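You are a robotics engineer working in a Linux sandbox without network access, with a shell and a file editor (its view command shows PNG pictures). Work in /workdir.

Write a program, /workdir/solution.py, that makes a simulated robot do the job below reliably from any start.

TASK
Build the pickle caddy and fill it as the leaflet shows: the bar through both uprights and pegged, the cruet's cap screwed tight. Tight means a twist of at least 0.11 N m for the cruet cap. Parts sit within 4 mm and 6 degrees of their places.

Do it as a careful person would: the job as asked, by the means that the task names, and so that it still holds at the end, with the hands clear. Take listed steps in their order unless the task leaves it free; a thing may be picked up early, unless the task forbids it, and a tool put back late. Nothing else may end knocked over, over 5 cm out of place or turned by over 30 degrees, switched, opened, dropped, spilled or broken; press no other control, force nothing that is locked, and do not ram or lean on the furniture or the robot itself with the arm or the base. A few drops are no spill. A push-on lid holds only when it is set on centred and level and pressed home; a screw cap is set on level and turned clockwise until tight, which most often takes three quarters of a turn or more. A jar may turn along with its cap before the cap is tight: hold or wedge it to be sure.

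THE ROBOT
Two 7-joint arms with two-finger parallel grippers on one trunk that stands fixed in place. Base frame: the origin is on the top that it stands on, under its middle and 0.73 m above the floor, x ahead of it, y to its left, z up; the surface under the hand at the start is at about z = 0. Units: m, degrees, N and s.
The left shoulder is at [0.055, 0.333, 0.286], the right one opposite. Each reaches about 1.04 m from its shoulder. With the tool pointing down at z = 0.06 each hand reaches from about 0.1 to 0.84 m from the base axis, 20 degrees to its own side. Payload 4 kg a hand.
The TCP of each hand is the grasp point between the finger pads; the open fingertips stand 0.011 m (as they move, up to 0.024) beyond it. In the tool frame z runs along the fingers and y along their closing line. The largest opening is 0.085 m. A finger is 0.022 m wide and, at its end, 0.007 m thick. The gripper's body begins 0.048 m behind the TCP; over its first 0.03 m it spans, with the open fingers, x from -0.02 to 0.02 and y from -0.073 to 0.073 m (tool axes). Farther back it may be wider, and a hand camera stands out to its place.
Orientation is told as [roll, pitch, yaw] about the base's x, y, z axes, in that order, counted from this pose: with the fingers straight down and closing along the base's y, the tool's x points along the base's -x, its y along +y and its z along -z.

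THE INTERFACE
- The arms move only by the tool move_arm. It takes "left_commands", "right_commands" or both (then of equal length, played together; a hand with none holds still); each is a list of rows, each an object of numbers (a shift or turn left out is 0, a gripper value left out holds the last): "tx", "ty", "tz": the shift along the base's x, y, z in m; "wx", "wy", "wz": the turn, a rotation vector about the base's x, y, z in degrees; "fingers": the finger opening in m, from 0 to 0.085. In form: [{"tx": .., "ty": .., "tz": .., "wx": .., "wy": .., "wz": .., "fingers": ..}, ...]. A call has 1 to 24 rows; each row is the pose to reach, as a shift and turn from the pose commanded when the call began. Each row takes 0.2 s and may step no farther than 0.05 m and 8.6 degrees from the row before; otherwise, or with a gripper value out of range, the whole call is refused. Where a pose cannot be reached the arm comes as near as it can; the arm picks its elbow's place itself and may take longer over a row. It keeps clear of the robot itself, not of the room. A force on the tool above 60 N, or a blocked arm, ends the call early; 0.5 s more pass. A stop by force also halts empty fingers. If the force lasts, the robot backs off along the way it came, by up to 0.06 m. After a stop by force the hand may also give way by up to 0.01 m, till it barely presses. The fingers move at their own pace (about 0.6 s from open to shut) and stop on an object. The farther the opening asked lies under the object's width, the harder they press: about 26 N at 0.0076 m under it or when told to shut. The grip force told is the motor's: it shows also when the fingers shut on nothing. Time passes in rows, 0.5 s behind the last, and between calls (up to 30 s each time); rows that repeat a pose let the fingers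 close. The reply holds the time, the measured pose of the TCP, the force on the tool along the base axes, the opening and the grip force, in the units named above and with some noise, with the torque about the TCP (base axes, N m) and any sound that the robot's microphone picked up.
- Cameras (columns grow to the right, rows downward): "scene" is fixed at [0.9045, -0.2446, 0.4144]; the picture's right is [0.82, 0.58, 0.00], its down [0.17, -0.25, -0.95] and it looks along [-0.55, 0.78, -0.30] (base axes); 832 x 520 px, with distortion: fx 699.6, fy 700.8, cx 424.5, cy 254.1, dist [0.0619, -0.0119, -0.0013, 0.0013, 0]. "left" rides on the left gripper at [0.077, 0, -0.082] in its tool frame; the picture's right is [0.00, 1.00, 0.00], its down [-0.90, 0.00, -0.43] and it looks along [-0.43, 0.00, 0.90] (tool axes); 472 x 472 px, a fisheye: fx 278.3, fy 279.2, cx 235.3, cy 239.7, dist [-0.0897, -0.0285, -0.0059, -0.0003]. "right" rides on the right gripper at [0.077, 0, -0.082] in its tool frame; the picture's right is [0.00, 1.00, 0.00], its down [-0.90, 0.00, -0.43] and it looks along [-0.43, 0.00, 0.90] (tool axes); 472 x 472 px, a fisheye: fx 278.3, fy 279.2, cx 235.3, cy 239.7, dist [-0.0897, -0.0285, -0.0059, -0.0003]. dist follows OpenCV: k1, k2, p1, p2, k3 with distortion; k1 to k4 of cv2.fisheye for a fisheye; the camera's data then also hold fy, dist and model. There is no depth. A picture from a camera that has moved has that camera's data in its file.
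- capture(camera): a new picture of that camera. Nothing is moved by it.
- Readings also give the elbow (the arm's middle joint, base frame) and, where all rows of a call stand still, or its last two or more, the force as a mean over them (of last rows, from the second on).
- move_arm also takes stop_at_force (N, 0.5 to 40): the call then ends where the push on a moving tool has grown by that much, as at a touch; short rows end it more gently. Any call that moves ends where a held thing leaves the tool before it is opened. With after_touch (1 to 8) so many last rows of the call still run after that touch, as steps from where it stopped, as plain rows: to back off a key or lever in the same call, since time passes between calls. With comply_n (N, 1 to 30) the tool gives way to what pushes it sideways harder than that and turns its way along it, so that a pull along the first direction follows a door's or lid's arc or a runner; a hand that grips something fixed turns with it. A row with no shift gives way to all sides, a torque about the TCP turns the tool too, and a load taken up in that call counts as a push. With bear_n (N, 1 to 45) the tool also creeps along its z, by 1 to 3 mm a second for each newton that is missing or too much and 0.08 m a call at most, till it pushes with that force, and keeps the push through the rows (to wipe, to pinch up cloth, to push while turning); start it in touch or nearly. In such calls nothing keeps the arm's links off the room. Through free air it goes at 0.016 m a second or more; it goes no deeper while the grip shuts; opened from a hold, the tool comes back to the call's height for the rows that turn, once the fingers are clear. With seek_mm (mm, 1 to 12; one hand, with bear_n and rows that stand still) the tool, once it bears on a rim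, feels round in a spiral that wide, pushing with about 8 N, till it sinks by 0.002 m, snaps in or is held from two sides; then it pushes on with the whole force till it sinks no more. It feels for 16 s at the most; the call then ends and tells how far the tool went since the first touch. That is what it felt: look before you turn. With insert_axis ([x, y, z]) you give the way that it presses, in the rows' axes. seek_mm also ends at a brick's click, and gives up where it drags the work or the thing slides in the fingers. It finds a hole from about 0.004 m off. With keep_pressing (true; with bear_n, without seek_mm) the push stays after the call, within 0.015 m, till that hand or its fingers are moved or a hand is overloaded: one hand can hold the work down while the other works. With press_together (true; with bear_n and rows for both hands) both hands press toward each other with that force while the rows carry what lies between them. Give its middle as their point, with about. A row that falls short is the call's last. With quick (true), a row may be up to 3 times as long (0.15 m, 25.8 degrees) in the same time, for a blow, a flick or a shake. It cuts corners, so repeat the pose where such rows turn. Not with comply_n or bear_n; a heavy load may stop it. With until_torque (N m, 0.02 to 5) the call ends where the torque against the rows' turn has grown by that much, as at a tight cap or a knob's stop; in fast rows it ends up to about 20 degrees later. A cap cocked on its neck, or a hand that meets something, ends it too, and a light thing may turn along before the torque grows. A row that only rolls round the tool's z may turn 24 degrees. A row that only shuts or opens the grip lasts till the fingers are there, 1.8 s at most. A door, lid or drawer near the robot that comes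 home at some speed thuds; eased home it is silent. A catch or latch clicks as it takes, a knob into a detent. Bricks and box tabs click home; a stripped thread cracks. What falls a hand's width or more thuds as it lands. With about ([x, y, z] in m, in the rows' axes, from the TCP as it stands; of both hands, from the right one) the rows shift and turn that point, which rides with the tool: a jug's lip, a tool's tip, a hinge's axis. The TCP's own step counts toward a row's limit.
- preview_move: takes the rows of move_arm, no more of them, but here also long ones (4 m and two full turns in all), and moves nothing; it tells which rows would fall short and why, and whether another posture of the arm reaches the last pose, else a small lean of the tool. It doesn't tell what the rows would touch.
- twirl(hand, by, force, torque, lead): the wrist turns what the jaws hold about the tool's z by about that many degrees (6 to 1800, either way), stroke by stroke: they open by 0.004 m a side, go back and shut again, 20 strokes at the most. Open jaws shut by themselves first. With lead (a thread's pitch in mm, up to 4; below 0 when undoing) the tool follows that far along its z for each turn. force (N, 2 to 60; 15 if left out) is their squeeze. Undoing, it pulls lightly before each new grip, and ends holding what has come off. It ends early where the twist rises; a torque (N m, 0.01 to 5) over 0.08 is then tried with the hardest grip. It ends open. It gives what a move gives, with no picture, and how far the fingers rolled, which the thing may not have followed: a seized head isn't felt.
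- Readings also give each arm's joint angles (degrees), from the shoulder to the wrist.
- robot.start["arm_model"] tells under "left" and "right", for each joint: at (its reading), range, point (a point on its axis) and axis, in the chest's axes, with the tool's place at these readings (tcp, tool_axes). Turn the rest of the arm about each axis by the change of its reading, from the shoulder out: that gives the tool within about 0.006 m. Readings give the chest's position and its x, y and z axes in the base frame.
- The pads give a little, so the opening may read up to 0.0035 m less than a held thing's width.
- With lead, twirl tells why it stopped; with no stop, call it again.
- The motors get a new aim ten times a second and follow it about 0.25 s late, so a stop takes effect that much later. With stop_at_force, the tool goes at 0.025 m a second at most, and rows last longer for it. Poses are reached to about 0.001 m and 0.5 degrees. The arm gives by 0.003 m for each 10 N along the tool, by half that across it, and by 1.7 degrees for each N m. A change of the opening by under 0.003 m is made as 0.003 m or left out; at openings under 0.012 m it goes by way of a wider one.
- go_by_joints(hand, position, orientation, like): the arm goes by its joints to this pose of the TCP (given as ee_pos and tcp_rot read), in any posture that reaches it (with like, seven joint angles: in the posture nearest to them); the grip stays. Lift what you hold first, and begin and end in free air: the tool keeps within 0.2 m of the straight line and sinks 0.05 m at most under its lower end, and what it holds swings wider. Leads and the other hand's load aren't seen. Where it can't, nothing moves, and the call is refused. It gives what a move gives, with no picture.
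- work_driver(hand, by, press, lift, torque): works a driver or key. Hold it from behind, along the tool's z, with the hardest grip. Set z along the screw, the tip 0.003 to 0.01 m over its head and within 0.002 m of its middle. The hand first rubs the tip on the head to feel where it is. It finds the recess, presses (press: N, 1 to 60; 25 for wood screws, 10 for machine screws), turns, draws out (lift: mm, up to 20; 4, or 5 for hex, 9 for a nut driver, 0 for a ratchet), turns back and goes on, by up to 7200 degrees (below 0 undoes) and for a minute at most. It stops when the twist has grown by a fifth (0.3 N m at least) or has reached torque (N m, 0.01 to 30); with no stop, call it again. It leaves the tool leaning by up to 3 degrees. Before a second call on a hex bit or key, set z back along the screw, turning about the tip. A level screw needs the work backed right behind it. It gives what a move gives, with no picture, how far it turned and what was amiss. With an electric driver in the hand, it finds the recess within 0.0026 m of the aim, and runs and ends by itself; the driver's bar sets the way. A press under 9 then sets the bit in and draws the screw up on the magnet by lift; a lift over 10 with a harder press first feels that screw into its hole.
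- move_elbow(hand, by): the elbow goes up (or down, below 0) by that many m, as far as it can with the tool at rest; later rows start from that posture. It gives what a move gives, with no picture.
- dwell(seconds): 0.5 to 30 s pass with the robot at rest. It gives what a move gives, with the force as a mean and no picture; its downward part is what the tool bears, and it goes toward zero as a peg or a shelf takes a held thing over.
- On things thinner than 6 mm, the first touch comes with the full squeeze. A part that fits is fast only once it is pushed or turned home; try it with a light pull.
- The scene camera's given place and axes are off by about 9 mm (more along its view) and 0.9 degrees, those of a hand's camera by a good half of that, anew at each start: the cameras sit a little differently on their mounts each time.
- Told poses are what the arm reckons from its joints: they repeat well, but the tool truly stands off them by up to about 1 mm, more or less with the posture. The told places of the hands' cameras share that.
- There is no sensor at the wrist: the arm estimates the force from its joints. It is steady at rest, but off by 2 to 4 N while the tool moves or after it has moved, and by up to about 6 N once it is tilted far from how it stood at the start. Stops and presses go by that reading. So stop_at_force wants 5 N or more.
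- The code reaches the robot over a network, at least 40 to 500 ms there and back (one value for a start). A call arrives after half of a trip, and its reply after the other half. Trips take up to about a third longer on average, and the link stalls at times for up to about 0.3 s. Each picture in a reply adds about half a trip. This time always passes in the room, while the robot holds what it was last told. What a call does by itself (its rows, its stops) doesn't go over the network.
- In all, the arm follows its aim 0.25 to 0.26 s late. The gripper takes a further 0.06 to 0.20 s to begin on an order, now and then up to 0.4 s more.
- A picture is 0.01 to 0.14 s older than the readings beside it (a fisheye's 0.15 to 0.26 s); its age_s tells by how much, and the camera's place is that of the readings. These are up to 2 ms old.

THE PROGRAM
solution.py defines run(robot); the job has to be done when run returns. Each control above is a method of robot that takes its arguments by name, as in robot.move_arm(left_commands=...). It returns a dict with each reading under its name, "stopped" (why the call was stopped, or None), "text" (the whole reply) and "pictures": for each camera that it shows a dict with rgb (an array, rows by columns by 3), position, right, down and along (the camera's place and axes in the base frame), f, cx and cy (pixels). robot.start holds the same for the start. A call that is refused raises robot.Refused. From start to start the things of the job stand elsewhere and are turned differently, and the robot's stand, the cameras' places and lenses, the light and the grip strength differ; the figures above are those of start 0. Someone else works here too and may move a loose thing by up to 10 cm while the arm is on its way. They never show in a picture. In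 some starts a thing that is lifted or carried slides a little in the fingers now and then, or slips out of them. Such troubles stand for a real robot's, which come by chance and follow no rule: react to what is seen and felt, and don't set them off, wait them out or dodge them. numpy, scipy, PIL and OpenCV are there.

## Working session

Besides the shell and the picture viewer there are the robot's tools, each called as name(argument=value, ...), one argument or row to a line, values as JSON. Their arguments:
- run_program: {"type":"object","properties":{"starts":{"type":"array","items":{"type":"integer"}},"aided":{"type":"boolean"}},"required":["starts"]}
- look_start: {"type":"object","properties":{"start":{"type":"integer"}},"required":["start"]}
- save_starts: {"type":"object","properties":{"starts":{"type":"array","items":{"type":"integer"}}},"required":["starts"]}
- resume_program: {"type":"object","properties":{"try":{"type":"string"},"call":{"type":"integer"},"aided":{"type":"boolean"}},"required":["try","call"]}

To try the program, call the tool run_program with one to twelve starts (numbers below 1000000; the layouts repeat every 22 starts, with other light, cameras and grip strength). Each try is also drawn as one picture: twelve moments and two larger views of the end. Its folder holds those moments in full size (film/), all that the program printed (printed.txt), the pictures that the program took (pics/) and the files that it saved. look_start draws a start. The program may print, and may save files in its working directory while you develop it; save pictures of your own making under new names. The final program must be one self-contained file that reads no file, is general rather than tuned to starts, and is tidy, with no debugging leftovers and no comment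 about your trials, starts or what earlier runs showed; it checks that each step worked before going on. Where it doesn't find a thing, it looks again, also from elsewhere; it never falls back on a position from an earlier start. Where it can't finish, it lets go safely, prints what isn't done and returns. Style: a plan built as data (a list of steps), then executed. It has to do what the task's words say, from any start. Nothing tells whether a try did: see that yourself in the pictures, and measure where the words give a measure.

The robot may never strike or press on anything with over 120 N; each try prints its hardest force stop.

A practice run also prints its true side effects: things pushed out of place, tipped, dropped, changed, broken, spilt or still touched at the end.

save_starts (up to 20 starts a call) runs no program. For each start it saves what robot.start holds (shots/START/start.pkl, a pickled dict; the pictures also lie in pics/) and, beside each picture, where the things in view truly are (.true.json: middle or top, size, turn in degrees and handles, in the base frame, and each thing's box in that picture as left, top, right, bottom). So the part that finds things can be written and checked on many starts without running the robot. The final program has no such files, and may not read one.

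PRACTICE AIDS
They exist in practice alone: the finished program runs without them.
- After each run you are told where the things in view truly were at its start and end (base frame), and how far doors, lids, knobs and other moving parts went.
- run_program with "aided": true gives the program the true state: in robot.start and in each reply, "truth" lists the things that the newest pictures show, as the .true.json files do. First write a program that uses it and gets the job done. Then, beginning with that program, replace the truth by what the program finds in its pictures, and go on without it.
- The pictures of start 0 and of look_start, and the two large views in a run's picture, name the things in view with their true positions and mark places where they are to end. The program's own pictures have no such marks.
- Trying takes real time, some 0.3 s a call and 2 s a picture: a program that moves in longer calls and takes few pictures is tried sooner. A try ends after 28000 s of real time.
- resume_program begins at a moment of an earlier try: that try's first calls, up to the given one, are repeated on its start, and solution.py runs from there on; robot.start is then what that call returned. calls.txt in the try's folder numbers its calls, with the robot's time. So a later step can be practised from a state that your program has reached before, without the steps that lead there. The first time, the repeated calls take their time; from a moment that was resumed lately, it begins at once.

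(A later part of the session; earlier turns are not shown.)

```bash
cd /workdir; cat src/50_arm.py src/55_plan.py src/58_hand.py
```

```text
# ---------------------------------------------------------------- moving an arm

POINTING_DOWN = np.diag([-1.0, 1.0, -1.0])
WIDE_OPEN = 85 * MM


def tool_axes(yaw, lean=(0, 0, 0)):
    return turn(lean) @ turn(yaw * Z) @ POINTING_DOWN


def backed(tool, distance):
    return shifted(tool, -distance * tool[:3, 2])


def mirrored(pose):
    mirror = np.diag([1, -1, 1, 1])
    return mirror @ pose @ mirror


def gap_between(a, b):
    """The distance and the angle between two poses."""
    return norm(b[:3, 3] - a[:3, 3]), norm(turn_vector(b[:3, :3] @ a[:3, :3].T))


def line(start, end, step=45 * MM, angle=8 * DEG):
    """Poses along the straight way from start (left out) to end."""
    distance, rotation = gap_between(start, end)
    count = max(1, int(np.ceil(max(distance / step, rotation / angle))))
    shift, spin = end[:3, 3] - start[:3, 3], turn_vector(end[:3, :3] @ start[:3, :3].T)
    return [frame(start[:3, 3] + shift * k / count, turn(spin * k / count) @ start[:3, :3])
            for k in range(1, count + 1)]


def rows_through(poses, step=45 * MM, angle=8 * DEG):
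    """Evenly paced poses along a chain of poses, the first left out; they halt at its sharp corners."""
    rows, passed = [poses[0]], []
    for pose in (pose for a, b in zip(poses, poses[1:]) for pose in line(a, b, step / 6, angle / 6)):
        distance, rotation = gap_between(rows[-1], pose)
        chord = unit(pose[:3, 3] - rows[-1][:3, 3])
        cut = max((norm(np.cross(chord, other[:3, 3] - rows[-1][:3, 3])) for other in passed), default=0)
        if distance > step or rotation > angle or cut > 3 * MM:
            rows.append(passed[-1])
            passed = []
        passed.append(pose)
    rows.append(poses[-1])
    paced = []
    for before, row, after in zip(rows, rows[1:], rows[2:]):
        arriving, leaving = row[:3, 3] - before[:3, 3], after[:3, 3] - row[:3, 3]
        sharp = norm(arriving) > 15 * MM and angle_between(arriving, leaving) > 40 * DEG
        paced += [row, row] if sharp else [row]
    return paced + line(rows[-2], rows[-1], 0.4 * step)


class Arm:
    """The readings and the moves of one arm. The right one is told as seen in a mirror, where it is a left one."""

    def __init__(self, robot, side):
        self.robot, self.side = robot, side
        self.signs = np.ones(6) if side == "left" else np.array([1, -1, 1, -1, 1, -1])
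        self.note(robot.start)

    def note(self, reply):
        def read(name):
            return np.array(reply[f"{self.side}_{name}"], float)

        shift, spin = np.split(self.signs, 2)
        rotation = Rotation.from_euler("xyz", spin * read("tcp_rot"), degrees=True).as_matrix()
        self.pose = frame(shift * read("ee_pos"), rotation @ POINTING_DOWN)
        self.force, self.torque = shift * read("wrist_force"), spin * read("torque")
        self.opening, self.stopped = float(read("opening")), reply["stopped"]

    def _commands(self, poses, opening):
        rows = []
        for pose in poses:
            step = np.r_[pose[:3, 3] - self.pose[:3, 3], turn_vector(pose[:3, :3] @ self.pose[:3, :3].T) / DEG]
            rows.append(dict(zip(("tx", "ty", "tz", "wx", "wy", "wz"), map(float, self.signs * step))))
            if opening is not None:
                rows[-1]["fingers"] = float(np.clip(opening, 0, WIDE_OPEN))
        return {f"{self.side}_commands": rows}

    def play(self, poses, opening=None, **options):
        """Plays the poses as rows; tells whether all of them ran."""
        while poses:
            rows, poses = poses[:24], poses[24:]
            self.note(self.robot.move_arm(**self._commands(rows, opening), **options))
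            if self.stopped:
                return False
            if poses:
                poses = line(self.pose, poses[0]) + poses[1:]
        return True

    def move(self, pose, step=45 * MM, opening=None, **options):
        return self.play(line(self.pose, pose, step), opening, **options)

    def set_opening(self, opening):
        self.play([self.pose], opening)

    def take_posture(self, pose, joints):
        """Goes to the pose by the joints, in the posture nearest to these angles."""
        angles = Rotation.from_matrix(pose[:3, :3] @ POINTING_DOWN).as_euler("xyz", degrees=True)
        position, orientation = np.split(self.signs * np.r_[pose[:3, 3], angles], 2)
        self.note(self.robot.go_by_joints(hand=self.side, position=position.tolist(), orientation=orientation.tolist(),
                                          like=joints))

    def raise_elbow(self):
        self.note(self.robot.move_elbow(hand=self.side, by=0.1))

    def rest(self, seconds=0.5):
        self.note(self.robot.dwell(seconds=seconds))


# ---------------------------------------------------------------- reach and room of the left hand

SHOULDER = np.array([0.055, 0.333, 0.286])
UPPER_ARM, FOREARM, HAND_LENGTH = 0.421, 0.314, 0.309
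SHORTEST_SPAN, LONGEST_SPAN = 0.275, 0.718
APPROACH = 50 * MM


def polar(tool):
    """The wrist's bearing, radius and height about the shoulder, the tool's roll and its lean."""
    wrist = backed(tool, HAND_LENGTH)[:3, 3] - SHOULDER
    lean = swing(-Z, tool[:3, 2])
    yaw = heading(-lean.T @ tool[:3, 0])
    return np.r_[heading(wrist), norm(wrist[:2]), wrist[2], wrap(heading(wrist) - yaw - np.pi),
                 turn(-yaw * Z) @ turn_vector(lean)]


def from_polar(values):
    bearing, radius, height, roll = values[:4]
    rotation = turn((bearing - roll - np.pi) * Z) @ tool_axes(0, values[4:])
    return backed(frame(SHOULDER + radius * level(bearing) + height * Z, rotation), -HAND_LENGTH)


def strain(tool):
    """How awkward a pose is for the arm; infinite where it is out of reach."""
    wrist = backed(tool, HAND_LENGTH)[:3, 3] - SHOULDER
    span = norm(wrist)
    off_columns = min(norm(wrist[:2]), norm(wrist[:2] + (0, 2 * SHOULDER[1])))
    if not SHORTEST_SPAN < span < LONGEST_SPAN or tool[2, 2] > -np.cos(63 * DEG) or off_columns < 0.17:
        return np.inf
    droop = np.arccos((span ** 2 + FOREARM ** 2 - UPPER_ARM ** 2) / (2 * span * FOREARM))
    bend = angle_between(turn(droop * unit(np.cross(Z, wrist))) @ wrist, tool[:3, 2])
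    roll = polar(tool)[3]
    if bend > 108 * DEG or abs(roll) > 172 * DEG or abs(heading(wrist)) > 125 * DEG:
        return np.inf
    return (roll / (130 * DEG)) ** 4 + ramp(span, 0.66, LONGEST_SPAN) ** 2 + ramp(span, 0.32, SHORTEST_SPAN) ** 2


@functools.cache
def hand_skin(millimetres):
    """Points all over the hand at that opening."""
    points = []
    for box in hand_boxes(millimetres * MM):
        ends = np.reshape(box, (3, 2))
        step = np.interp(ends[2, 1], (-250, -165, -60, -10), (24, 14, 7, 4))
        grid = np.stack(np.meshgrid(*(np.linspace(a, b, int((b - a) / step) + 2) for a, b in ends)), axis=-1)
        points.append(grid[np.any((grid == ends[:, 0]) | (grid == ends[:, 1]), axis=-1)])
    return np.vstack(points) * MM


def hand_points(tool, opening):
    return carry(tool, hand_skin(round(opening / MM)))


def gaps(points, things, enough=20 * MM):
    """How near the points come to each thing, as far as that is under enough."""
    found = [enough]
    low, high = points.min(axis=0), points.max(axis=0)
    for thing in things:
        if box_distance(thing.centre, low, high) < thing.solid.radius + enough:
            seen = local(thing.pose, points)
            near = seen[np.all((seen > thing.solid.low - enough) & (seen < thing.solid.high + enough), axis=1)]
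            found.append(thing.solid.distance(near).min(initial=enough))
    return np.array(found)


def crowding(points, things):
    """How closely things crowd round the points; infinite where one touches."""
    found = gaps(points, things, 12 * MM)
    return np.inf if found.min() < 0.9 * MM else 3 * np.sum((1 - found / (12 * MM)) ** 2)


def route(start, goal, body, things, margin=14 * MM):
    """Poses from start to goal, round the shoulder and just high enough for the body to pass."""
    a, b = polar(start), polar(goal)
    count = int(max(gap_between(start, goal)[0] / (20 * MM), norm((b - a)[3:]) / (9 * DEG))) + 2
    ways, lifts = np.linspace(a, b, count), []

    def raised(values, lift):
        height = values[2] + lift
        radius = np.clip(values[1], *np.sqrt(np.maximum(np.square([SHORTEST_SPAN, 0.727]) - height ** 2, 0)))
        return from_polar(np.r_[values[0], radius, height, values[3:]])

    for values in ways:
        clear = (lift for lift in np.arange(0, 0.3, 10 * MM)
                 if gaps(carry(raised(values, lift), body), things, margin).min() >= margin)
        lifts.append(next(clear, None))
    if None in lifts:
        raise Trouble("there is no free way for the hand")
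    rising = np.minimum(np.maximum.accumulate(lifts), np.maximum.accumulate(lifts[::-1])[::-1])
    lifts = np.max([rising, np.r_[rising[1:], 0], np.r_[0, rising[:-1]]], axis=0)
    return [start] + [raised(values, lift) for values, lift in zip(ways, lifts)] + [goal]


def viewpoints(thing, others, opening, near):
    """Two tool poses from which the camera sees the thing closely and from different sides."""
    point, offers, chosen = thing.centre, [], []
    leans = [np.zeros(3)] + [tilt * DEG * level(way) for tilt in (18, 36) for way in spread(0, 2 * np.pi, 45 * DEG)]
    for yaw, lean, distance in itertools.product(spread(0, 2 * np.pi, 20 * DEG), leans, (70 * MM, 110 * MM)):
        tool = backed(frame(point, tool_axes(yaw, lean)), distance + min(thing.solid.radius, 70 * MM))
        cost = strain(tool) + (norm(lean) / (20 * DEG)) ** 2 + 10 * distance
        if cost < np.inf:
            offers.append((cost + 4 * (not marks_facing(thing, carry(tool, CAMERA_PLACE))), tool))
    for _ in range(2):
        roll = polar(chosen[-1] if chosen else near)[3]
        for _, tool in sorted(offers, key=lambda offer: offer[0] + 0.4 * abs(polar(offer[1])[3] - roll)):
            eye = carry(tool, CAMERA_PLACE)
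            sight = np.linspace(point, eye, 40)[6:]
            apart = all(angle_between(eye - point, carry(other, CAMERA_PLACE) - point) > 27 * DEG for other in chosen)
            in_sight = apart and gaps(sight, others).min() > 8 * MM
            if in_sight and gaps(hand_points(tool, opening), others).min() > 16 * MM:
                chosen.append(tool)
                break
    return chosen


# ---------------------------------------------------------------- ways to hold the parts

ALL_ROUND, BY_FACES, BY_EDGES = tuple(range(0, 360, 15)), (90, 270), (0, 180)
SLANTS = sorted({side * slant for slant in (0, 10, 15, 20, 32, 45, 57, 72, 90, 105, 120, 135) for side in (1, -1)})


@dataclass(frozen=True)
class Grip:
    """A point of a part between the pads, how far the tips reach past it, and the part's width there (mm)."""
    point: tuple
    depth: float
    width: float
    spins: tuple = ALL_ROUND
    cost: float = 0.0

    @property
    def opening(self):
        return min(WIDE_OPEN, (self.width + 18) * MM)

    def tool(self, spin, slant):
        """The tool's pose in the part's axes."""
        over = frame(np.multiply(self.point, MM), tool_axes(0, slant * DEG * Y))
        return frame(rotation=turn(spin * DEG * Z)) @ backed(over, fingertip(self.width * MM) - self.depth * MM)

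    def bite(self, solid, slant):
        """The area (square mm) over which a pad bears on the part."""
        pad = np.array(list(itertools.product(spread(-11, 11, 1), [self.width / 2 - 1.5], spread(-38, 0, 1))))
        points = carry(self.tool(self.spins[0], slant), pad * MM + fingertip(self.width * MM) * Z)
        return np.sum(solid.distance(points) < 0)


GRIPS = {
    CROCK: [Grip((0, 0, 38), 10, 56)],
    CRUET: [Grip((0, 0, 41), 9, 46)],
    SHAKER: [Grip((0, 0, 66), 12, 34), Grip((0, 0, 62), 6, 34, cost=1)],
    LID: [Grip((0, 0, 20), 6.5, 15.6), Grip((0, 0, 21), 3, 15.6, cost=3), Grip((0, 0, 6), 2, 56, cost=8)],
    CAP: [Grip((0, 0, 8), 5.5, 32), Grip((0, 0, 9), 3, 32, cost=2), Grip((0, 0, 9), 0, 32, cost=5)],
    UPRIGHT: [Grip((0, 0, 125), 20, 56, BY_EDGES), Grip((0, 0, 123), 19, 10, BY_FACES, 6),
              Grip((0, 0, 80), 3.5, 56, BY_EDGES, 7), Grip((0, 0, 85), -2.9, 56, BY_EDGES, 7),
              Grip((0, 0, 85), -6, 56, BY_EDGES, 8)],
    PEG: [Grip((0, 0, 44), 5.5, 7, BY_FACES), Grip((0, 0, 45), 5.5, 24, BY_EDGES, 3),
          Grip((0, 0, 38), 2, 24, BY_EDGES, 7), Grip((0, 0, 28), -4.7, 24, BY_EDGES, 8),
          Grip((0, 0, 25), -8.1, 24, BY_EDGES, 9)],
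    BAR: [Grip((along, 0, 0), 5, 16, (0, 180), abs(along) / 15) for along in (0, 35, -35, 65, -65, 90, -90)],
}


@dataclass
class Hold:
    """How to take a thing to a goal: the grip, and the tool's poses where it takes and where it leaves it."""
    cost: float
    grip: Grip
    take: np.ndarray
    leave: np.ndarray
    goal: np.ndarray


def easy_poses(thing, grip, slant, others, opening):
    """The least awkward few tool poses for that grip on the thing, each with its cost."""
    tools = [thing.pose @ grip.tool(spin, slant) for spin in grip.spins]
    found = []
    costs = [strain(tool) + strain(backed(tool, APPROACH)) + 12 * (1 + tool[2, 2]) ** 2 for tool in tools]
    for cost, tool in sorted(zip(costs, tools), key=lambda offer: offer[0]):
        if cost == np.inf or (len(found) > 2 and cost > sorted(c for c, _ in found)[2]):
            break
        swept = np.vstack([hand_points(tool, grip.width * MM), hand_points(shifted(tool, 20 * MM * Z), grip.width * MM)]
                          + [hand_points(backed(tool, share * APPROACH), opening) for share in (0, 0.5, 1)])
        cost += crowding(swept, others)
        if cost < np.inf and thing.distance(hand_points(tool, opening)).min() > 2 * MM:
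            found.append((cost, tool))
    return found


def find_hold(thing, goals, others, grips, avoid=(), most_slant=180):
    """The best way to take the thing, in one grip, to the first of the goals that it can be taken to; or None."""
    @functools.cache
    def takes(grip, slant):
        """Tool poses that are like one to avoid cost more."""
        def tried(tool):
            return sum(all(np.less(gap_between(tool, pose), (20 * MM, 25 * DEG))) for pose in avoid)

        found = easy_poses(thing, grip, slant, others, grip.opening) if grip.bite(thing.solid, slant) > 15 else []
        return [(cost + 4 * tried(tool), tool) for cost, tool in found]

    slants = [slant for slant in SLANTS if abs(slant) <= most_slant]
    offers = [(grip.cost + abs(slant) / 9, grip, slant) for grip in grips for slant in slants]
    for goal in goals:
        chosen = None
        for base_cost, grip, slant in sorted(offers, key=lambda offer: offer[0]):
            if chosen and base_cost > chosen.cost:
                break
            leaves = takes(grip, slant) and easy_poses(thing.at(goal), grip, slant, others, (grip.width + 9) * MM)
            for (a, take), (b, leave) in itertools.product(takes(grip, slant), leaves):
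                rolling = abs(polar(take)[3] - polar(leave)[3]) * (0.2 + 2 * norm(leave[:2, 2]))
                if chosen is None or base_cost + a + b + rolling < chosen.cost:
                    chosen = Hold(base_cost + a + b + rolling, grip, take, leave, goal)
        if chosen:
            return chosen
    return None


# ---------------------------------------------------------------- a hand and its load

TOUCH = 7
SAG = 22 * MM  # the room that is left under a load, as it may slide down in the fingers


def aligned(thing, target):
    """The target pose, spun as far as the thing's symmetry allows toward how it is turned now."""
    if thing.solid.round:
        return frame(target[:3, 3], swing(thing.pose[:3, 2], target[:3, 2]) @ thing.pose[:3, :3])
    return min((target @ frame(rotation=turn(spin * Z)) for spin in (0, np.pi)),
               key=lambda pose: gap_between(pose, thing.pose)[1])


class Hand:
    """An arm that moves among known things, and the load that it holds."""

    def __init__(self, robot, side):
        self.arm, self.things, self.seats = Arm(robot, side), {}, {}
        self.load = self.grip = self.in_hand = self.as_taken = self.taken_from = None

    @property
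    def slide(self):
        """How far the load has slid down in the fingers."""
        return (self.arm.pose @ (self.as_taken - self.in_hand))[2, 3]

    def others(self, thing):
        return [other for other in self.things.values() if other is not thing]

    def follow(self):
        """Keeps the load's pose up with the hand, and notices when it has slipped out."""
        if self.load is None:
            return
        self.load.pose = self.arm.pose @ self.in_hand
        if self.arm.opening < (self.grip.width - 5) * MM:
            self.load.pose = landed(self.load, self.others(self.load))
            name, self.load = self.load.name, None
            raise Trouble(f"the {name} slipped out of the fingers")

    def move(self, goal, step=45 * MM, **options):
        """Goes straight to the goal; tells whether nothing stopped the hand."""
        finished = self.arm.move(goal, step, **options)
        self.follow()
        return finished

    def travel(self, goal, opening=None):
        """Goes to the goal over whatever is in the way."""
        for _ in range(2):
            body = [hand_points(frame(), width) for width in {self.arm.opening, opening or self.arm.opening}]
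            if self.load:
                load = carry(self.in_hand, self.load.solid.skin)
                body += [load, load - SAG * self.arm.pose[2, :3], load - SAG * goal[2, :3]]
            self.arm.play(rows_through(route(self.arm.pose, goal, np.vstack(body), self.others(self.load))), opening)
            self.follow()
            distance, angle = gap_between(self.arm.pose, goal)
            if distance < 4 * MM and angle < 3 * DEG:
                return
            if norm(self.arm.force) > 12:
                break
        raise Trouble("the hand did not get to its goal")

    def tool_for(self, target):
        """The tool's pose that has the load at the target."""
        return aligned(self.load, target) @ inverse(self.in_hand)

    def come_down(self, thing, tool):
        """Goes the last bit of the way to that pose on the thing, feeling for what may be in the way."""
        self.move(backed(tool, 0.8 * APPROACH))
        self.move(tool, 5 * MM, stop_at_force=TOUCH + 1)
        if gap_between(self.arm.pose, tool)[0] > 3.5 * MM:
            raise Trouble(f"the hand was held up on its way to the {thing.name}")

    def close_on(self, thing, grip):
        self.arm.set_opening((grip.width - 8) * MM)
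        if not -4.5 < self.arm.opening / MM - grip.width < 2.5:
            self.arm.set_opening(grip.opening)
            raise Trouble(f"the fingers did not close on the {thing.name} as they should")
        self.load, self.grip, self.taken_from = thing, grip, thing.pose
        self.in_hand = self.as_taken = inverse(self.arm.pose) @ thing.pose
        self.seats.pop(thing.name, None)

    def carry_to(self, tool):
        """Draws the load gently up and out of what it stands in, and brings it to that pose of the tool."""
        self.move(shifted(self.arm.pose, 24 * MM * Z), 6 * MM)
        self.travel(tool)

    def let_go(self, retreat=APPROACH):
        self.load = None
        self.arm.set_opening((self.grip.width + 9) * MM)
        goal = backed(self.arm.pose, retreat)
        if retreat and not self.move(goal, 15 * MM):
            self.move(goal, 15 * MM)

    def put_down(self, goal):
        """Lowers the load from just above the goal till it touches, and leaves it there."""
        self.move(shifted(self.tool_for(goal), 20 * MM * Z), 10 * MM)
        self.move(shifted(self.tool_for(goal), -(6 * MM + self.slide) * Z), 2 * MM, stop_at_force=TOUCH)
        self.let_go()

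    def press(self, force, poses):
        """Plays the poses while the tool bears down with that force."""
        self.arm.play(poses, bear_n=force, insert_axis=[0.0, 0.0, -1.0])
        self.follow()

    def ease_off(self):
        """Takes the push off the tool."""
        for _ in range(3):
            if self.arm.force[2] > 3.5:
                self.move(shifted(self.arm.pose, 0.3 * MM * self.arm.force[2] * Z))

    def recover(self):
        """Puts back whatever the hand still holds, and lifts the hand clear."""
        if not self.load:
            self.move(backed(self.arm.pose, 30 * MM), 15 * MM)
        elif self.load.name in self.seats:
            self.let_go()
        else:
            self.move(shifted(self.arm.pose, (25 * MM + self.slide) * Z), 8 * MM)
            self.travel(shifted(self.taken_from @ inverse(self.in_hand), 25 * MM * Z))
            self.put_down(self.taken_from)

    def withdraw(self):
        """Leaves the hand empty and clear of the work."""
        try:
            self.recover()
        except Trouble:
            if self.load:
                self.move(shifted(self.arm.pose, -self.load.centre[2] * Z), 3 * MM, stop_at_force=TOUCH)
                self.let_go()
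        self.move(shifted(self.arm.pose, max(0.28 - self.arm.pose[2, 3], 0) * Z), 25 * MM)
```

```bash
cd /workdir; cat src/60_work.py
```

```text
# ---------------------------------------------------------------- looking, taking and leaving

WORK_AREA = np.array([[0.03, 0.06], [0.68, 1.24]])
SURVEY = [frame((x, y, z), tool_axes(yaw * DEG, lean * DEG * X)) for x, y, z, yaw, lean in (
    (0.30, 0.85, 0.28, -10, 0), (0.33, 0.62, 0.28, -20, 0), (0.33, 0.40, 0.28, -90, 0),
    (0.34, 0.22, 0.28, -110, 0), (0.37, 0.40, 0.28, -180, 0), (0.36, 0.64, 0.28, -180, 0),
    (0.34, 0.86, 0.28, -180, 0), (0.28, 0.95, 0.26, -260, 15))]
SEARCH_ORDER = ("upright 1", "upright 2", "bar", "shaker", "cruet", "blue lid", "blue crock", "white crock",
                "white lid", "cap", "peg 1", "peg 2")
GLIMPSED, SEEN, WELL_SEEN = 0.2, 0.42, 0.62
HELPER_PARKED = frame((0.40, 0.22, 0.33), tool_axes(0))
HELPER_POSTURE = [18, 7, 0, 95, 0, 78, 162]
CRAMPED, HELPER_REACH = 0.135, 0.79


def overlooks(point):
    """Tool poses from which the camera looks down on the point from three sides."""
    turns = [tool_axes(heading(point - SHOULDER) - np.pi + roll * DEG) for roll in (-110, -5, 100)]
    return [frame(point - 0.05 * axes[:, 0] + 0.22 * Z, axes) for axes in turns]


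class Worker(Hand):
    """The left hand with its camera, what it knows of the room, and the right hand as its helper."""

    def __init__(self, robot):
        super().__init__(robot, "left")
        self.robot, self.mount, self.helper = robot, Mount(), Hand(robot, "right")
        self.things = {"table": Thing("table", TABLE, pose=frame(2 * X)),
                       "column": Thing("column", COLUMN, pose=frame(SHOULDER * (1, 1, 0))),
                       "right column": Thing("column", COLUMN, pose=frame(SHOULDER * (1, -1, 0)))}
        self.strays, self.failed_takes = set(), []

    @property
    def base(self):
        return self.things["base"]

    def note_seat(self, thing):
        """Remembers where the thing sits on the base, so that it moves along with the base."""
        self.seats[thing.name] = inverse(self.base.pose) @ thing.pose

    def note_rack(self, thing):
        """Remembers the rack that the thing stands in, if it does."""
        if thing.solid in RACKS and tilt_of(thing.pose) < 10 * DEG and thing.pose[2, 3] < BOARD_TOP + 3 * MM:
            place = frame((*thing.pose[:2, 3], BOARD_TOP), turn(heading(thing.pose[:3, 0]) * Z))
            self.things[f"rack of {thing.name}"] = Thing("rack", RACKS[thing.solid], pose=place)

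    # ---- looking

    def look(self):
        """Takes a picture, and notes which loose parts it does not show where they were."""
        self.arm.rest()
        self.follow()
        picture = self.robot.capture(camera="left")["pictures"]["left"]
        view = View(picture, self.arm.pose, self.arm.opening, self.mount)
        loose = [thing for thing in self.others(self.load) if thing.name in set(SEARCH_ORDER) - set(self.seats)]
        self.strays.update(thing.name for thing in loose if missing(thing, view, self.others(thing)))
        return view

    def look_from(self, tools):
        views = []
        for tool in tools:
            self.travel(tool)
            views.append(self.look())
        return views

    def look_at(self, thing):
        return self.look_from(viewpoints(thing, self.others(thing), self.arm.opening, self.arm.pose))

    def area(self, around=None, reach=140 * MM):
        """The part of the table that is worth searching, all of it or about a point."""
        area = np.minimum(WORK_AREA, (self.things["table"].pose[0, 3], np.inf))
        return area if around is None else np.clip(around[:2] + [[-reach], [reach]], *area)

    def find(self, thing, views, area, enough, count=3):
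        """Searches the area for the thing and keeps its pose if it fits well enough."""
        results = search(thing, views, self.others(thing), area, count)
        if not results or results[0][0] < enough:
            return False
        thing.pose = results[0][1]
        self.things[thing.name] = thing
        return True

    def survey(self):
        """Looks over the table, learns how the camera sits, and finds the board and the parts."""
        self.helper.move(HELPER_PARKED)
        self.arm.set_opening(WIDE_OPEN)
        views = self.look_from(SURVEY)
        board, base = Thing("board", BOARD, "black"), Thing("base", *PARTS["base"])
        if not all(self.find(thing, views, self.area(), 0.05, 1) for thing in (board, base)):
            raise Trouble("the board and the base are not to be seen")
        close = self.look_from(overlooks(base.centre))
        fit(base, close, at_rest(base), (), (14, 10, 7, 5, 3, 2, 2), self.mount)
        base.pose = match(base, close, [board])[1]
        views += close
        board.pose = match(board, views, [base])[1]
        self.things["table"].pose = frame(table_edge(views, board) * X)
        behind_board = np.array([[board.centre[0] - 0.27, 0.2], [board.centre[0] - 0.155, 1.1]])
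        for _, pose in search(Thing("leaflet", LEAFLET, "white"), views, [], behind_board, 1):
            self.things["leaflet"] = Thing("leaflet", LEAFLET_STAND, pose=pose)
        for name in SEARCH_ORDER:
            thing = Thing(name, *PARTS[name])
            if self.find(thing, views, self.area(), GLIMPSED):
                self.note_rack(thing)
        fit(base, views, at_rest(base), self.others(base), (4, 3, 2, 2), self.mount)

    def locate(self, thing, views):
        """Fits the thing in close views: where it was believed to be, or else nearby."""
        def likelier(plain, odd):
            """An odd pose has to differ from a plain one, and to fit much better."""
            skin = thing.solid.skin
            apart = norm(carry(aligned(thing.at(plain[1]), odd[1]), skin) - carry(plain[1], skin)).max()
            return odd if apart > 2.5 * MM and odd[0] > max(plain[0] + 0.15, SEEN) else plain

        def distance(pose):
            return norm(thing.at(pose).centre - thing.centre)

        others, loose = self.others(thing), thing.at(thing.pose)
        loose_score = fit(loose, views, Belief(thing.pose, (4, 4, 4), (6, 6, 6)), others)
        loose_score -= 0.25 * wrong_marks(loose, views, others)
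        score, pose = likelier(match(thing, views, others), (loose_score, loose.pose))
        if score < WELL_SEEN:
            results = [(score, pose)] + search(thing, views, others, self.area(thing.centre), 2, True)
            if norm(thing.centre - self.base.centre) < 0.25:
                results += search_base(thing, views, others, self.base)
            score, pose = max(results, key=lambda found: found[0] - 0.7 * distance(found[1]))
        if score < WELL_SEEN:
            score, pose = likelier((score, pose), tumbled(thing.at(pose), views, others))
        if score >= GLIMPSED:
            thing.pose = pose
        return score

    def inspect(self, name):
        """Finds a part from close by, if need be after a search of the whole table; gives the views."""
        thing = self.things.get(name) or Thing(name, *PARTS[name])
        for attempt in range(4):
            if thing.pose is None or attempt == 2:
                self.travel(SURVEY[0], WIDE_OPEN)
                if not self.find(thing, self.look_from(SURVEY), self.area(), GLIMPSED, 5):
                    break
            believed, views = thing.centre, self.look_at(thing)
            if views and self.locate(thing, views) >= SEEN and norm(thing.centre - believed) < 40 * MM:
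                self.strays.discard(name)
                return views
        raise Trouble(f"the {name} is not to be seen")

    def find_strays(self):
        """Looks for the parts that have left their places, so that the hand keeps clear of them."""
        for name in sorted(self.strays - set(self.seats)):
            thing = self.things[name]
            views = self.look_at(thing)
            if views:
                self.locate(thing, views)
        self.strays.clear()

    def see_base(self, views):
        """Fits the base anew, and with it all that has been put into it; tells whether it was seen."""
        base, others = self.base, self.others(self.base)

        def trial(shift, yaw):
            thing = base.at(shifted(turned(base.pose, turn(yaw * DEG * Z), base.centre), shift))
            return fit(thing, views, at_rest(thing), others, (7, 4, 2.5, 2)), thing.pose

        score, pose = trial(0, 0)
        if score < 0.72:
            nearby = [trial(8 * MM * level(way), yaw) for way in spread(0, 2 * np.pi, 61 * DEG) for yaw in (-3, 3)]
            nearby += [trial(way * along * MM * base.pose[:3, 0], 0) for along in range(8, 48, 7) for way in (-1, 1)]
            score, pose = best([(score, pose)] + nearby)
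        if score >= 0.45:
            self.move_base(pose)
        return score >= 0.45

    def move_base(self, pose):
        self.base.pose = pose
        for name, seat in self.seats.items():
            if self.things[name] is not self.load:
                self.things[name].pose = pose @ seat

    def find_base(self):
        """Rises and looks down on the base, searching round about if it has gone; gives the views."""
        base = self.base
        self.move(shifted(self.arm.pose, max(0.24 - self.arm.pose[2, 3], 0) * Z), 25 * MM)
        views = self.look_from(overlooks(base.centre))
        if not self.see_base(views):
            others = [other for other in self.others(base) if other.name not in self.seats]
            for _, pose in search(base, views, others, self.area(base.centre, 250 * MM), 1):
                self.move_base(aligned(base, pose))
            if not self.see_base(views):
                raise Trouble("the base is not to be seen")
        return views

    def look_at_base(self):
        """A view that shows the base: from where the hand is, or else from above."""
        view = self.look()
        return view if self.see_base([view]) else self.find_base()[-1]

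    def see_load(self, view):
        """Fits the load in the fingers; tells whether it was seen there. If not, it is taken to hang far down."""
        load, others, closing = self.load, self.others(self.load), view.tool[:3, 1]
        taken, across = view.tool @ self.as_taken, unit(np.cross(closing, Z))
        pinch = carry(taken, np.multiply(self.grip.point, MM))
        axes = np.column_stack([across, closing, np.cross(across, closing)])

        def trial(slide, swung):
            thing = load.at(shifted(turned(taken, turn(swung * DEG * closing), pinch), -slide * MM * Z))
            shifts, turns = (0.03, 1, 3) if slide else (1, 1, 0.03), (0.03, 3 if swung else 0.03, 0.1)
            belief = Belief(thing.pose, shifts, turns, axes, pinch)
            return fit(thing, [view], belief, others, (5, 3, 2, 2)) - 0.1 * bool(slide) - 0.2 * bool(swung), thing.pose

        results = [trial(0, 0)]
        if best(results)[0] < 0.6:
            results += [trial(slide, 0) for slide in (3, 7, 11, 15, 19, 24)]
        if best(results)[0] < 0.35:
            results += [trial(slide, swung) for slide in (0, 4, 10) for swung in (-6, 6, -14, 14)]
        score, pose = best(results)
        seen = score > 0.25 or load.solid.round
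        load.pose = pose if seen else shifted(taken, -35 * MM * Z)
        self.in_hand = inverse(view.tool) @ load.pose
        return seen

    def check_load(self, view):
        if not self.see_load(view):
            raise Trouble(f"the {self.load.name} hangs askew in the fingers")

    # ---- taking and leaving

    def take(self, thing, hold, views):
        """Grips the thing as the hold says, after a last look from just above it."""
        on_thing, others, seen = inverse(thing.pose) @ hold.take, self.others(thing), thing.at(thing.pose)
        self.failed_takes.append(hold.take)
        self.travel(backed(hold.take, APPROACH), hold.grip.opening)
        view = self.look()
        if fit(seen, [view], at_rest(thing), others) < 0.25 or norm(seen.centre - thing.centre) > 3 * MM:
            self.failed_takes.pop()
            raise Trouble(f"the {thing.name} is no longer where it was")
        fit(thing, views + [view], at_rest(thing), others, (3, 2, 2))
        self.note_rack(thing)
        self.come_down(thing, thing.pose @ on_thing)
        self.close_on(thing, hold.grip)
        self.failed_takes.pop()

    def free_spots(self, thing, reach):
        """Spots on the board, within that reach of the right shoulder, with room for the thing; the handiest first."""
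        board, half_width, offers = self.things["board"], min(thing.solid.high[:2].max(), 40 * MM), []
        others = [other for other in self.others(thing) if other.solid not in (BOARD, TABLE)]
        for x, y in itertools.product(spread(-0.12, 0.11, 20 * MM), spread(-0.33, 0.33, 20 * MM)):
            spot = carry(board.pose, np.array([x, y, BOARD_TOP]))
            room = gaps(spot + np.outer((15, 50, 100), Z) * MM, others, 0.1).min() - half_width
            cost = strain(frame(spot + 50 * MM * Z, tool_axes(heading(spot - SHOULDER) - np.pi)))
            if room > 15 * MM and cost < np.inf and norm(spot[:2] - SHOULDER[:2] * (1, -1)) < reach:
                offers.append((2 * cost - 30 * min(room, 60 * MM) + 2 * norm(spot - thing.centre), spot))
        spots = []
        for _, spot in sorted(offers, key=lambda offer: offer[0]):
            if len(spots) < 5 and all(norm(spot - other) > 70 * MM for other in spots):
                spots.append(spot)
        return spots

    def better_rests(self, thing, reach=np.inf):
        """Poses on the board from which the thing is easier to take, the best kind first."""
        solid, spots = thing.solid, self.free_spots(thing, reach)
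        if solid.round:
            leaning = [[turn(tilt * DEG * level(way * DEG)) for way in range(45, 360, 90)] for tilt in (25, 38, 45)]
            lying = [swing(Z, level(way * DEG)) for way in (-135, -90, 180, -45, 135, 0)]
            kinds = [[np.eye(3)], *leaning, lying] if solid in (LID, CAP) else [[np.eye(3)], lying]
        else:
            face = thing.pose[:3, 2 if solid is BAR else 0]
            flat = swing(face, np.copysign(1, face[2]) * Z) @ thing.pose[:3, :3]
            kinds = [[turn(yaw * Z) @ flat for yaw in np.radians([90, -90, 180, 0, 45, -45])]]
        board = self.things["board"]
        others = [other for other in self.others(thing) if other.solid not in (BOARD, TABLE)]
        for rotations, spot in itertools.product(kinds, spots):
            for pose in settled(solid, np.array(rotations), spot, [board]):
                if gaps(carry(pose, solid.skin), others).min() > 12 * MM:
                    yield pose

    def put_down(self, goal):
        self.see_load(self.look())
        super().put_down(goal)

    def get_help(self, thing):
        """Has the right hand bring the thing out into the open; tells whether it had a way to."""
        helper = self.helper
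        helper.things = {name: other.at(mirrored(other.pose)) for name, other in self.things.items()}
        twin = helper.things[thing.name]
        goals = map(mirrored, self.better_rests(thing, HELPER_REACH))
        hold = find_hold(twin, goals, helper.others(twin), GRIPS[thing.solid], self.failed_takes)
        if not hold:
            return False
        self.travel(SURVEY[0])
        helper.arm.take_posture(HELPER_PARKED, HELPER_POSTURE)
        self.failed_takes.append(hold.take)
        del helper.things["column"]  # it cannot be passed over, and the robot keeps the hand off it anyway
        try:
            helper.travel(backed(hold.take, APPROACH), hold.grip.opening)
            helper.arm.raise_elbow()
            helper.come_down(twin, hold.take)
            helper.close_on(twin, hold.grip)
            helper.carry_to(shifted(hold.leave, 25 * MM * Z))
            helper.put_down(hold.goal)
            self.failed_takes.pop()
        finally:
            helper.withdraw()
            helper.travel(HELPER_PARKED)
            thing.pose = mirrored(twin.pose)
        return True

    def set_right(self, thing, views, leads_on):
        """Takes a thing that lies awkwardly and sets it down in a pose that leads on, or at least in another."""
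        def differs(pose):
            shift, angle = thing.at(pose).centre - thing.centre, angle_between(pose[:3, 2], thing.pose[:3, 2])
            return norm(shift) > 60 * MM or angle > 60 * DEG

        cramped = norm((thing.centre - SHOULDER)[:2]) < CRAMPED
        if cramped and len(self.failed_takes) < 2 and self.get_help(thing):
            return
        rests = list(self.better_rests(thing))
        goals = itertools.chain(filter(leads_on, rests), filter(differs, rests))
        hold = find_hold(thing, goals, self.others(thing), GRIPS[thing.solid], self.failed_takes)
        if hold:
            self.take(thing, hold, views)
            self.carry_to(shifted(hold.leave, 25 * MM * Z))
            self.put_down(hold.goal)
        elif not self.get_help(thing):
            raise Trouble(f"the {thing.name} cannot be reached")

    def fetch(self, thing, views, goal, above):
        """Brings the part to that height above the goal. A round part is first stood up."""
        grips = GRIPS[thing.solid]

        def leads_on(pose):
            if thing.solid in (LID, CAP) or (thing.solid.round and tilt_of(pose) < DEG):
                return True
            target = frame((*thing.at(pose).centre[:2], BOARD_TOP)) if thing.solid.round else goal
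            return find_hold(thing.at(pose), [target], self.others(thing), grips)

        for _ in range(4):
            hold, others = None, self.others(thing)
            if not thing.solid.round:
                hold = find_hold(thing, [goal], others, grips, self.failed_takes)
            elif tilt_of(thing.pose) < 2 * DEG:
                hold = find_hold(thing, [goal], others, grips[:1], self.failed_takes, 0 if thing.solid is CAP else 20)
            if hold:
                self.take(thing, hold, views)
                self.carry_to(shifted(hold.leave, above * Z))
                return
            self.set_right(thing, views, leads_on)
            views = self.inspect(thing.name)
        raise Trouble(f"the {thing.name} could not be set right")
```

```bash
cd /workdir; cat src/70_steps.py
```

```text
# ---------------------------------------------------------------- putting a part into its seat

HOVER = 8 * MM
NUDGES = np.array([(0, 0), (0, 0), (1.7, 0), (-1.7, 0), (0, 1.7), (0, -1.7), (3.4, 0), (-3.4, 0)]) * MM


@dataclass
class Step:
    """What is done with a part: its place (mm) on another part, how deep (mm) that lies, and the push home (N)."""
    action: callable
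    part: str
    on: str
    place: tuple
    depth: float = 0.0
    push: float = 0.0

    def seat(self, worker):
        return worker.things[self.on].pose @ frame(np.multiply(self.place, MM))


def see_bar(worker, views):
    """Fits the bar, which lies loose in the windows."""
    bar = worker.things["bar"]
    belief = Belief(bar.pose, (3, 1, 0.01), (0.01, 0.01, 0.3), bar.pose[:3, :3])
    fit(bar, views, belief, worker.others(bar), (5, 3, 2, 2))
    worker.note_seat(bar)


def aim(worker, step):
    """After a fresh look: the tool's pose that has the load in its seat."""
    view = worker.look_at_base() if step.on in PARTS else worker.look()
    worker.check_load(view)
    if step.on == "bar":
        see_bar(worker, [view])
    return worker.tool_for(step.seat(worker))


def insert(worker, step):
    """Lowers the load into its seat; where it lands on the rim, it tries again a little to the side."""
    depth = step.depth * MM
    for ahead, aside in NUDGES:
        for _ in range(2):
            goal = aim(worker, step)
            offset = worker.arm.pose[:3, 3] - goal[:3, 3]
            if norm(offset[:2]) < 6 * MM and offset[2] > depth + 2 * MM:
                break
            worker.travel(shifted(goal, (depth + HOVER) * Z))
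        goal = shifted(goal, ahead * np.cross(Z, goal[:3, 1]) + aside * goal[:3, 1])
        worker.move(shifted(goal, (depth + 3 * MM) * Z), 12 * MM)
        worker.move(shifted(goal, -2 * MM * Z), 2 * MM, stop_at_force=TOUCH)
        deep_enough = max((depth - worker.slide) / 2, 3 * MM)
        if deep_enough < worker.arm.pose[2, 3] - goal[2, 3] < depth - 3 * MM:
            worker.move(shifted(goal, -2 * MM * Z), 2 * MM, stop_at_force=TOUCH)
        if worker.arm.pose[2, 3] - goal[2, 3] < deep_enough:
            return
        worker.move(shifted(goal, (depth + HOVER) * Z), 10 * MM)
    raise Trouble(f"the {step.part} did not go into its seat")


def is_seated(worker, step, views):
    """Whether the views show the part in its seat."""
    thing = worker.things[step.part]
    thing.pose = aligned(thing, step.seat(worker))
    seen = thing.at(thing.pose)
    score = fit(seen, views, Belief(thing.pose, (0.5, 0.5, 0.5), (0.5, 0.5, 0.5)), worker.others(thing))
    distance, angle = norm(seen.centre - thing.centre), gap_between(seen.pose, thing.pose)[1]
    return score >= 0.33 and distance < 3 * MM and angle < 5 * DEG


def check_seat(worker, step):
    """Makes sure that the part is in its seat; in doubt it looks from other sides."""
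    thing = worker.things[step.part]
    worker.seats.pop(step.part, None)
    if not (is_seated(worker, step, [worker.look_at_base()]) or is_seated(worker, step, worker.look_at(thing))):
        raise Trouble(f"the {thing.name} does not sit in its seat")
    worker.note_seat(thing)


def bring(worker, step, views):
    worker.fetch(worker.things[step.part], views, step.seat(worker), step.depth * MM + SAG)
    insert(worker, step)
    if step.push:
        worker.press(step.push, [worker.arm.pose] * 4)
    worker.ease_off()
    worker.let_go()


def put_in(worker, step):
    """Puts the part into its seat. One that has fallen over is first stood in its rack again, if it has one."""
    views, rack = worker.inspect(step.part), f"rack of {step.part}"
    if rack in worker.things and tilt_of(worker.things[step.part].pose) > 45 * DEG:
        bring(worker, Step(bring, step.part, rack, (0, 0, 0), depth=16), views)
        views = worker.inspect(step.part)
    bring(worker, step, views)
    check_seat(worker, step)


# ---------------------------------------------------------------- screwing the cap on

THREAD_LENGTH, THREAD_PITCH = 6.5 * MM, 3 * MM
CAP_GRIP = Grip((0, 0, 9), 5, 32)
TIGHT = 0.125


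def free_stroke(worker, cap_pose):
    """The tool's pose on the cap from which it can turn farthest clockwise, and how far."""
    others = [thing for thing in worker.things.values() if thing.name not in ("cap", "cruet")]
    step, tools = 5, [frame(cap_pose[:3, 3]) @ CAP_GRIP.tool(-spin, 0) for spin in range(0, 360, 5)]
    costs = [strain(tool) if gaps(hand_points(tool, 42 * MM), others).min() > 3 * MM else np.inf for tool in tools]
    offers = [(np.roll(costs, -first)[:count + 1].max() - count / 2, first, count)
              for first in range(len(tools)) for count in range(6, 19)]
    cost, first, count = min(offers)
    if cost == np.inf:
        raise Trouble("there is no room to turn the cap")
    return tools[first], count * step * DEG


def turn_cap(worker, start, angle, push, wedge=0.0):
    """One stroke: takes the cap, bears on it and turns it clockwise; gives the twist that it bore at the end.

    Bearing down keeps the cruet from turning along, and leaning it by the wedge jams it in its well.
    """
    arm, cap = worker.arm, worker.things["cap"]

    def grasp():
        return frame(carry(cap.pose, CAP_GRIP.tool(0, 0)[:3, 3]), start[:3, :3])

    worker.move(grasp(), 10 * MM)
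    if not worker.see_base([worker.look()]):
        worker.find_base()
        worker.travel(backed(grasp(), 35 * MM))
    worker.move(grasp(), 10 * MM)
    worker.close_on(cap, CAP_GRIP)
    worker.note_seat(cap)
    foot = worker.things["cruet"].pose[:3, 3] + 9 * MM * Z
    worker.move(shifted(turned(arm.pose, turn(-wedge * worker.base.pose[:3, 0]), foot), -0.3 * MM * push * Z))
    worker.press(push, [arm.pose] * 2 + line(arm.pose, arm.pose @ frame(rotation=turn(angle * Z))))
    loaded = arm.torque[2]
    worker.ease_off()
    twist = loaded - arm.torque[2]
    worker.let_go(0)
    return twist


def screw_on(worker, step):
    """Sets the cap on, runs it down its thread, and tightens it till two strokes have met the full twist."""
    def risen(rise):
        return replace(step, place=np.add(step.place, max(rise, 0) / MM * Z))

    def note_cap(rise):
        worker.things[step.part].pose = risen(rise).seat(worker)
        worker.note_seat(worker.things[step.part])

    rise, twists = THREAD_LENGTH, []
    if step.part in worker.seats:
        rise = worker.things[step.part].pose[2, 3] - step.seat(worker)[2, 3]
        check_seat(worker, risen(rise))
    else:
        put_in(worker, replace(risen(rise), push=TOUCH))
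    start, angle = free_stroke(worker, step.seat(worker))
    worker.travel(backed(start, 40 * MM), 42 * MM)
    while rise > 0.7 * MM:
        turn_cap(worker, start, angle, 9)
        rise -= THREAD_PITCH * angle / (2 * np.pi)
        note_cap(rise)
    while len(twists) < 12 and sum(twist >= TIGHT for twist in twists) < 2:
        twists.append(turn_cap(worker, start, min(angle, 45 * DEG), step.push, min(3 + len(twists), 6) * DEG))
        note_cap(0)
    worker.move(backed(worker.arm.pose, APPROACH), 15 * MM)
    check_seat(worker, step)
    if max(twists) < TIGHT:
        print("not done: the cap is screwed down, but was not felt to be tight")


# ---------------------------------------------------------------- threading the bar

BAR_END, OUTER_FACE, INNER_FACE = 125 * MM, 93 * MM, 83 * MM
BALANCED = BAR_END - SLOT_X * MM
BAR_GRIP = Grip((24, 0, 0), 5, 16, (180,))
HALF_TURN = frame(rotation=turn(np.pi * Z))
WINDOW_NUDGES = np.array([(0, 0), (0, 1.5), (0, -1.5), (1.5, 0), (-1.5, 0), (0, 3), (0, -3), (1.5, 1.5), (-1.5, -1.5),
                          (-1.5, 1.5), (1.5, -1.5), (0, 4.5), (0, -4.5)]) * MM


def window_line(worker, direction):
    """The pose midway between the two windows whose x runs through them, about in that direction."""
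    middle = worker.base.pose @ frame((6 + WINDOW_Z) * MM * Z)
    return middle if middle[:3, 0] @ direction > 0 else middle @ HALF_TURN


def bar_with_tip_at(worker, direction, tip):
    return window_line(worker, direction) @ frame((tip - BAR_END) * X)


def tip_place(worker, direction):
    """How far along the line of the windows the bar's leading end is."""
    return local(window_line(worker, direction), worker.things["bar"].centre)[0] + BAR_END


def enter_window(worker, direction, face):
    """Pushes the bar's tip into the window in that face; where it butts, it tries again a little off."""
    for aside, up in WINDOW_NUDGES:
        view = worker.look()
        worker.see_base([view])
        worker.check_load(view)
        pivot = window_line(worker, direction) @ frame((face - 2 * SLOT_X * MM) * X)
        nudge = swing(pivot[:3, 0], pivot[:3, :3] @ (2 * SLOT_X * MM, aside, up))
        bars = [bar_with_tip_at(worker, direction, face + depth * MM) for depth in (-6, -3, 16)]
        before, near, within = (worker.tool_for(turned(bar, nudge, pivot[:3, 3])) for bar in bars)
        worker.move(before, 10 * MM)
        worker.move(near)
        worker.move(within, 2 * MM, stop_at_force=6)
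        worker.see_base([worker.look()])
        if tip_place(worker, direction) > face + 12.5 * MM:
            worker.note_seat(worker.load)
            return True
        worker.move(shifted(worker.arm.pose, -14 * MM * pivot[:3, 0]), 4 * MM)
    return False


def slide_bar(worker, direction, tip):
    """Slides the bar along the windows till its tip is there."""
    for _ in range(3):
        goal = worker.tool_for(bar_with_tip_at(worker, direction, tip))
        worker.move(goal, 5 * MM, stop_at_force=9)
        worker.see_base([worker.look()])
        if abs(tip_place(worker, direction) - tip) < 1.2 * MM:
            return


def rest_bar(worker):
    """Leaves the bar lying on the sills."""
    bar = worker.load
    worker.move(shifted(worker.arm.pose, -0.5 * MM * Z))
    worker.note_seat(bar)
    worker.let_go()


def ways_to_thread(worker, pose):
    """The ways to bring the bar from that pose to a window: the hold, the bar's pose for it and the direction."""
    bar, ways = worker.things["bar"], []
    others = worker.others(bar)
    for lying, direction in itertools.product((pose, pose @ HALF_TURN), np.outer((1, -1), worker.base.pose[:3, 0])):
        entry = bar_with_tip_at(worker, direction, -OUTER_FACE - 8 * MM)
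        room = gaps(carry(entry @ frame(-10 * MM * X), BAR.skin), others).min()
        hold = room > 8 * MM and find_hold(bar.at(lying), [entry], others, [BAR_GRIP], worker.failed_takes, 32)
        if hold and strain(shifted(hold.leave, 135 * MM * direction)) < np.inf:
            ways.append((hold, lying, direction))
    return sorted(ways, key=lambda way: way[0].cost)


def start_bar(worker):
    """Takes the bar from the table and pushes it through the first window till it balances there."""
    for _ in range(3):
        views, bar = worker.inspect("bar"), worker.things["bar"]
        ways = ways_to_thread(worker, bar.pose)
        if ways:
            break
        worker.set_right(bar, views, lambda pose: ways_to_thread(worker, pose))
    else:
        raise Trouble("there is no way to bring the bar to a window")
    hold, bar.pose, direction = ways[0]
    worker.take(bar, hold, views)
    worker.carry_to(hold.leave)
    worker.look_at_base()
    worker.travel(worker.tool_for(bar_with_tip_at(worker, direction, -OUTER_FACE - 8 * MM)))
    if not enter_window(worker, direction, -OUTER_FACE):
        raise Trouble("the bar does not go into the first window")
    slide_bar(worker, direction, BALANCED)
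    rest_bar(worker)


def find_resting_bar(worker):
    """Fits the bar where it was left in the windows, level or tipped either way; gives the views."""
    bar = worker.things["bar"]
    views = worker.look_at(bar)
    worker.see_base(views)
    windows = aligned(bar, window_line(worker, X))
    along = local(windows, bar.centre)[0]
    sill, resting = carry(windows, np.sign(along) * SLOT_X * MM * X), windows @ frame((along, 0, -0.5 * MM))
    trials = [bar.at(turned(resting, turn(pitch * DEG * resting[:3, 1]), sill)) for pitch in (0, -5, 5)]
    scores = [fit(trial, views, Belief(trial.pose, (3, 0.2, 0.01), (0.01, leeway, 3), trial.pose[:3, :3], sill),
                  worker.others(bar), (9, 6, 4, 2.5, 2)) - 0.03 * leeway for trial, leeway in zip(trials, (0.01, 2, 2))]
    if max(scores) < SEEN:
        del worker.seats["bar"]
        raise Trouble("the bar is no longer in the window")
    bar.pose = trials[np.argmax(scores)].pose
    worker.note_seat(bar)
    return views


def centre_bar(worker, views):
    """Takes the bar between the uprights and slides it on through the second window to the middle."""
    bar = worker.things["bar"]
    direction = worker.base.centre - bar.centre
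    direction, goal = window_line(worker, direction)[:3, 0], aligned(bar, window_line(worker, direction))
    along = local(bar.pose, (bar.centre + goal[:3, 3]) / 2)[0] / MM
    grips = [Grip((along, 0, 0), 5, 16, (0,)), Grip((-along, 0, 0), 5, 16, (180,))]
    hold = find_hold(bar, [goal], worker.others(bar), grips, worker.failed_takes, 20)
    if not hold:
        raise Trouble("the bar cannot be reached between the uprights")
    worker.take(bar, hold, views)
    worker.note_seat(bar)
    through = tip_place(worker, direction) > OUTER_FACE
    if not through:
        worker.move(worker.tool_for(bar_with_tip_at(worker, direction, tip_place(worker, direction))), 3 * MM)
        slide_bar(worker, direction, INNER_FACE - 8 * MM)
        through = enter_window(worker, direction, INNER_FACE)
    slide_bar(worker, direction, BAR_END if through else BALANCED)
    rest_bar(worker)


def thread_bar(worker, step):
    if step.part not in worker.seats:
        start_bar(worker)
    for _ in range(5):
        views = find_resting_bar(worker)
        if norm(worker.things[step.part].centre - step.seat(worker)[:3, 3]) < 2 * MM:
            return
        centre_bar(worker, views)
    raise Trouble("the bar does not come to the middle")


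# ---------------------------------------------------------------- the job, in the leaflet's order

PLAN = [
    Step(put_in, "upright 1", "base", (-SLOT_X, 0, 6), depth=18, push=14),
    Step(put_in, "upright 2", "base", (SLOT_X, 0, 6), depth=18, push=14),
    Step(put_in, "white crock", "base", (*WELLS["white crock"][:2], 6), depth=18, push=10),
    Step(put_in, "blue crock", "base", (*WELLS["blue crock"][:2], 6), depth=18, push=10),
    Step(put_in, "white lid", "white crock", (0, 0, 46), depth=6, push=30),
    Step(put_in, "blue lid", "blue crock", (0, 0, 46), depth=6, push=30),
    Step(put_in, "cruet", "base", (*WELLS["cruet"][:2], 6), depth=18, push=10),
    Step(screw_on, "cap", "cruet", (0, 0, 62), depth=5.5, push=15),
    Step(put_in, "shaker", "base", (*WELLS["shaker"][:2], 6), depth=18, push=10),
    Step(thread_bar, "bar", "base", (0, 0, 130)),
    Step(put_in, "peg 1", "bar", (-PEG_X, 0, -14), depth=22),
    Step(put_in, "peg 2", "bar", (PEG_X, 0, -14), depth=22),
]


def carry_out(worker, step, tries=5):
    """Does one step, starting it afresh after a trouble; tells whether it is done."""
    worker.failed_takes.clear()
    for attempt in range(tries):
        try:
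            if attempt:
                worker.recover()
            worker.find_strays()
            step.action(worker, step)
            return True
        except (Trouble, worker.robot.Refused) as trouble:
            print(f"{step.part}: {trouble}")
    return False


def review(worker):
    """Looks the caddy over; gives the steps whose parts have left their seats. A part vouches for what it sits on."""
    views, undone, vouched = worker.find_base(), [], {step.on for step in PLAN}
    for step in (step for step in PLAN if step.part not in vouched):
        if not (is_seated(worker, step, views) or is_seated(worker, step, worker.look_at(worker.things[step.part]))):
            del worker.seats[step.part]
            undone.append(step)
    return undone


def run(robot):
    worker, to_do = Worker(robot), list(PLAN)
    try:
        worker.survey()
        for _ in range(2):
            while to_do and carry_out(worker, to_do[0]):
                to_do.pop(0)
            if to_do:
                break
            to_do = review(worker)
            if not to_do:
                break
    except (Trouble, robot.Refused) as trouble:
        print(trouble)
    worker.withdraw()
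    print("not done: " + ", ".join(step.part for step in to_do) if to_do else "the caddy is built and filled")
```

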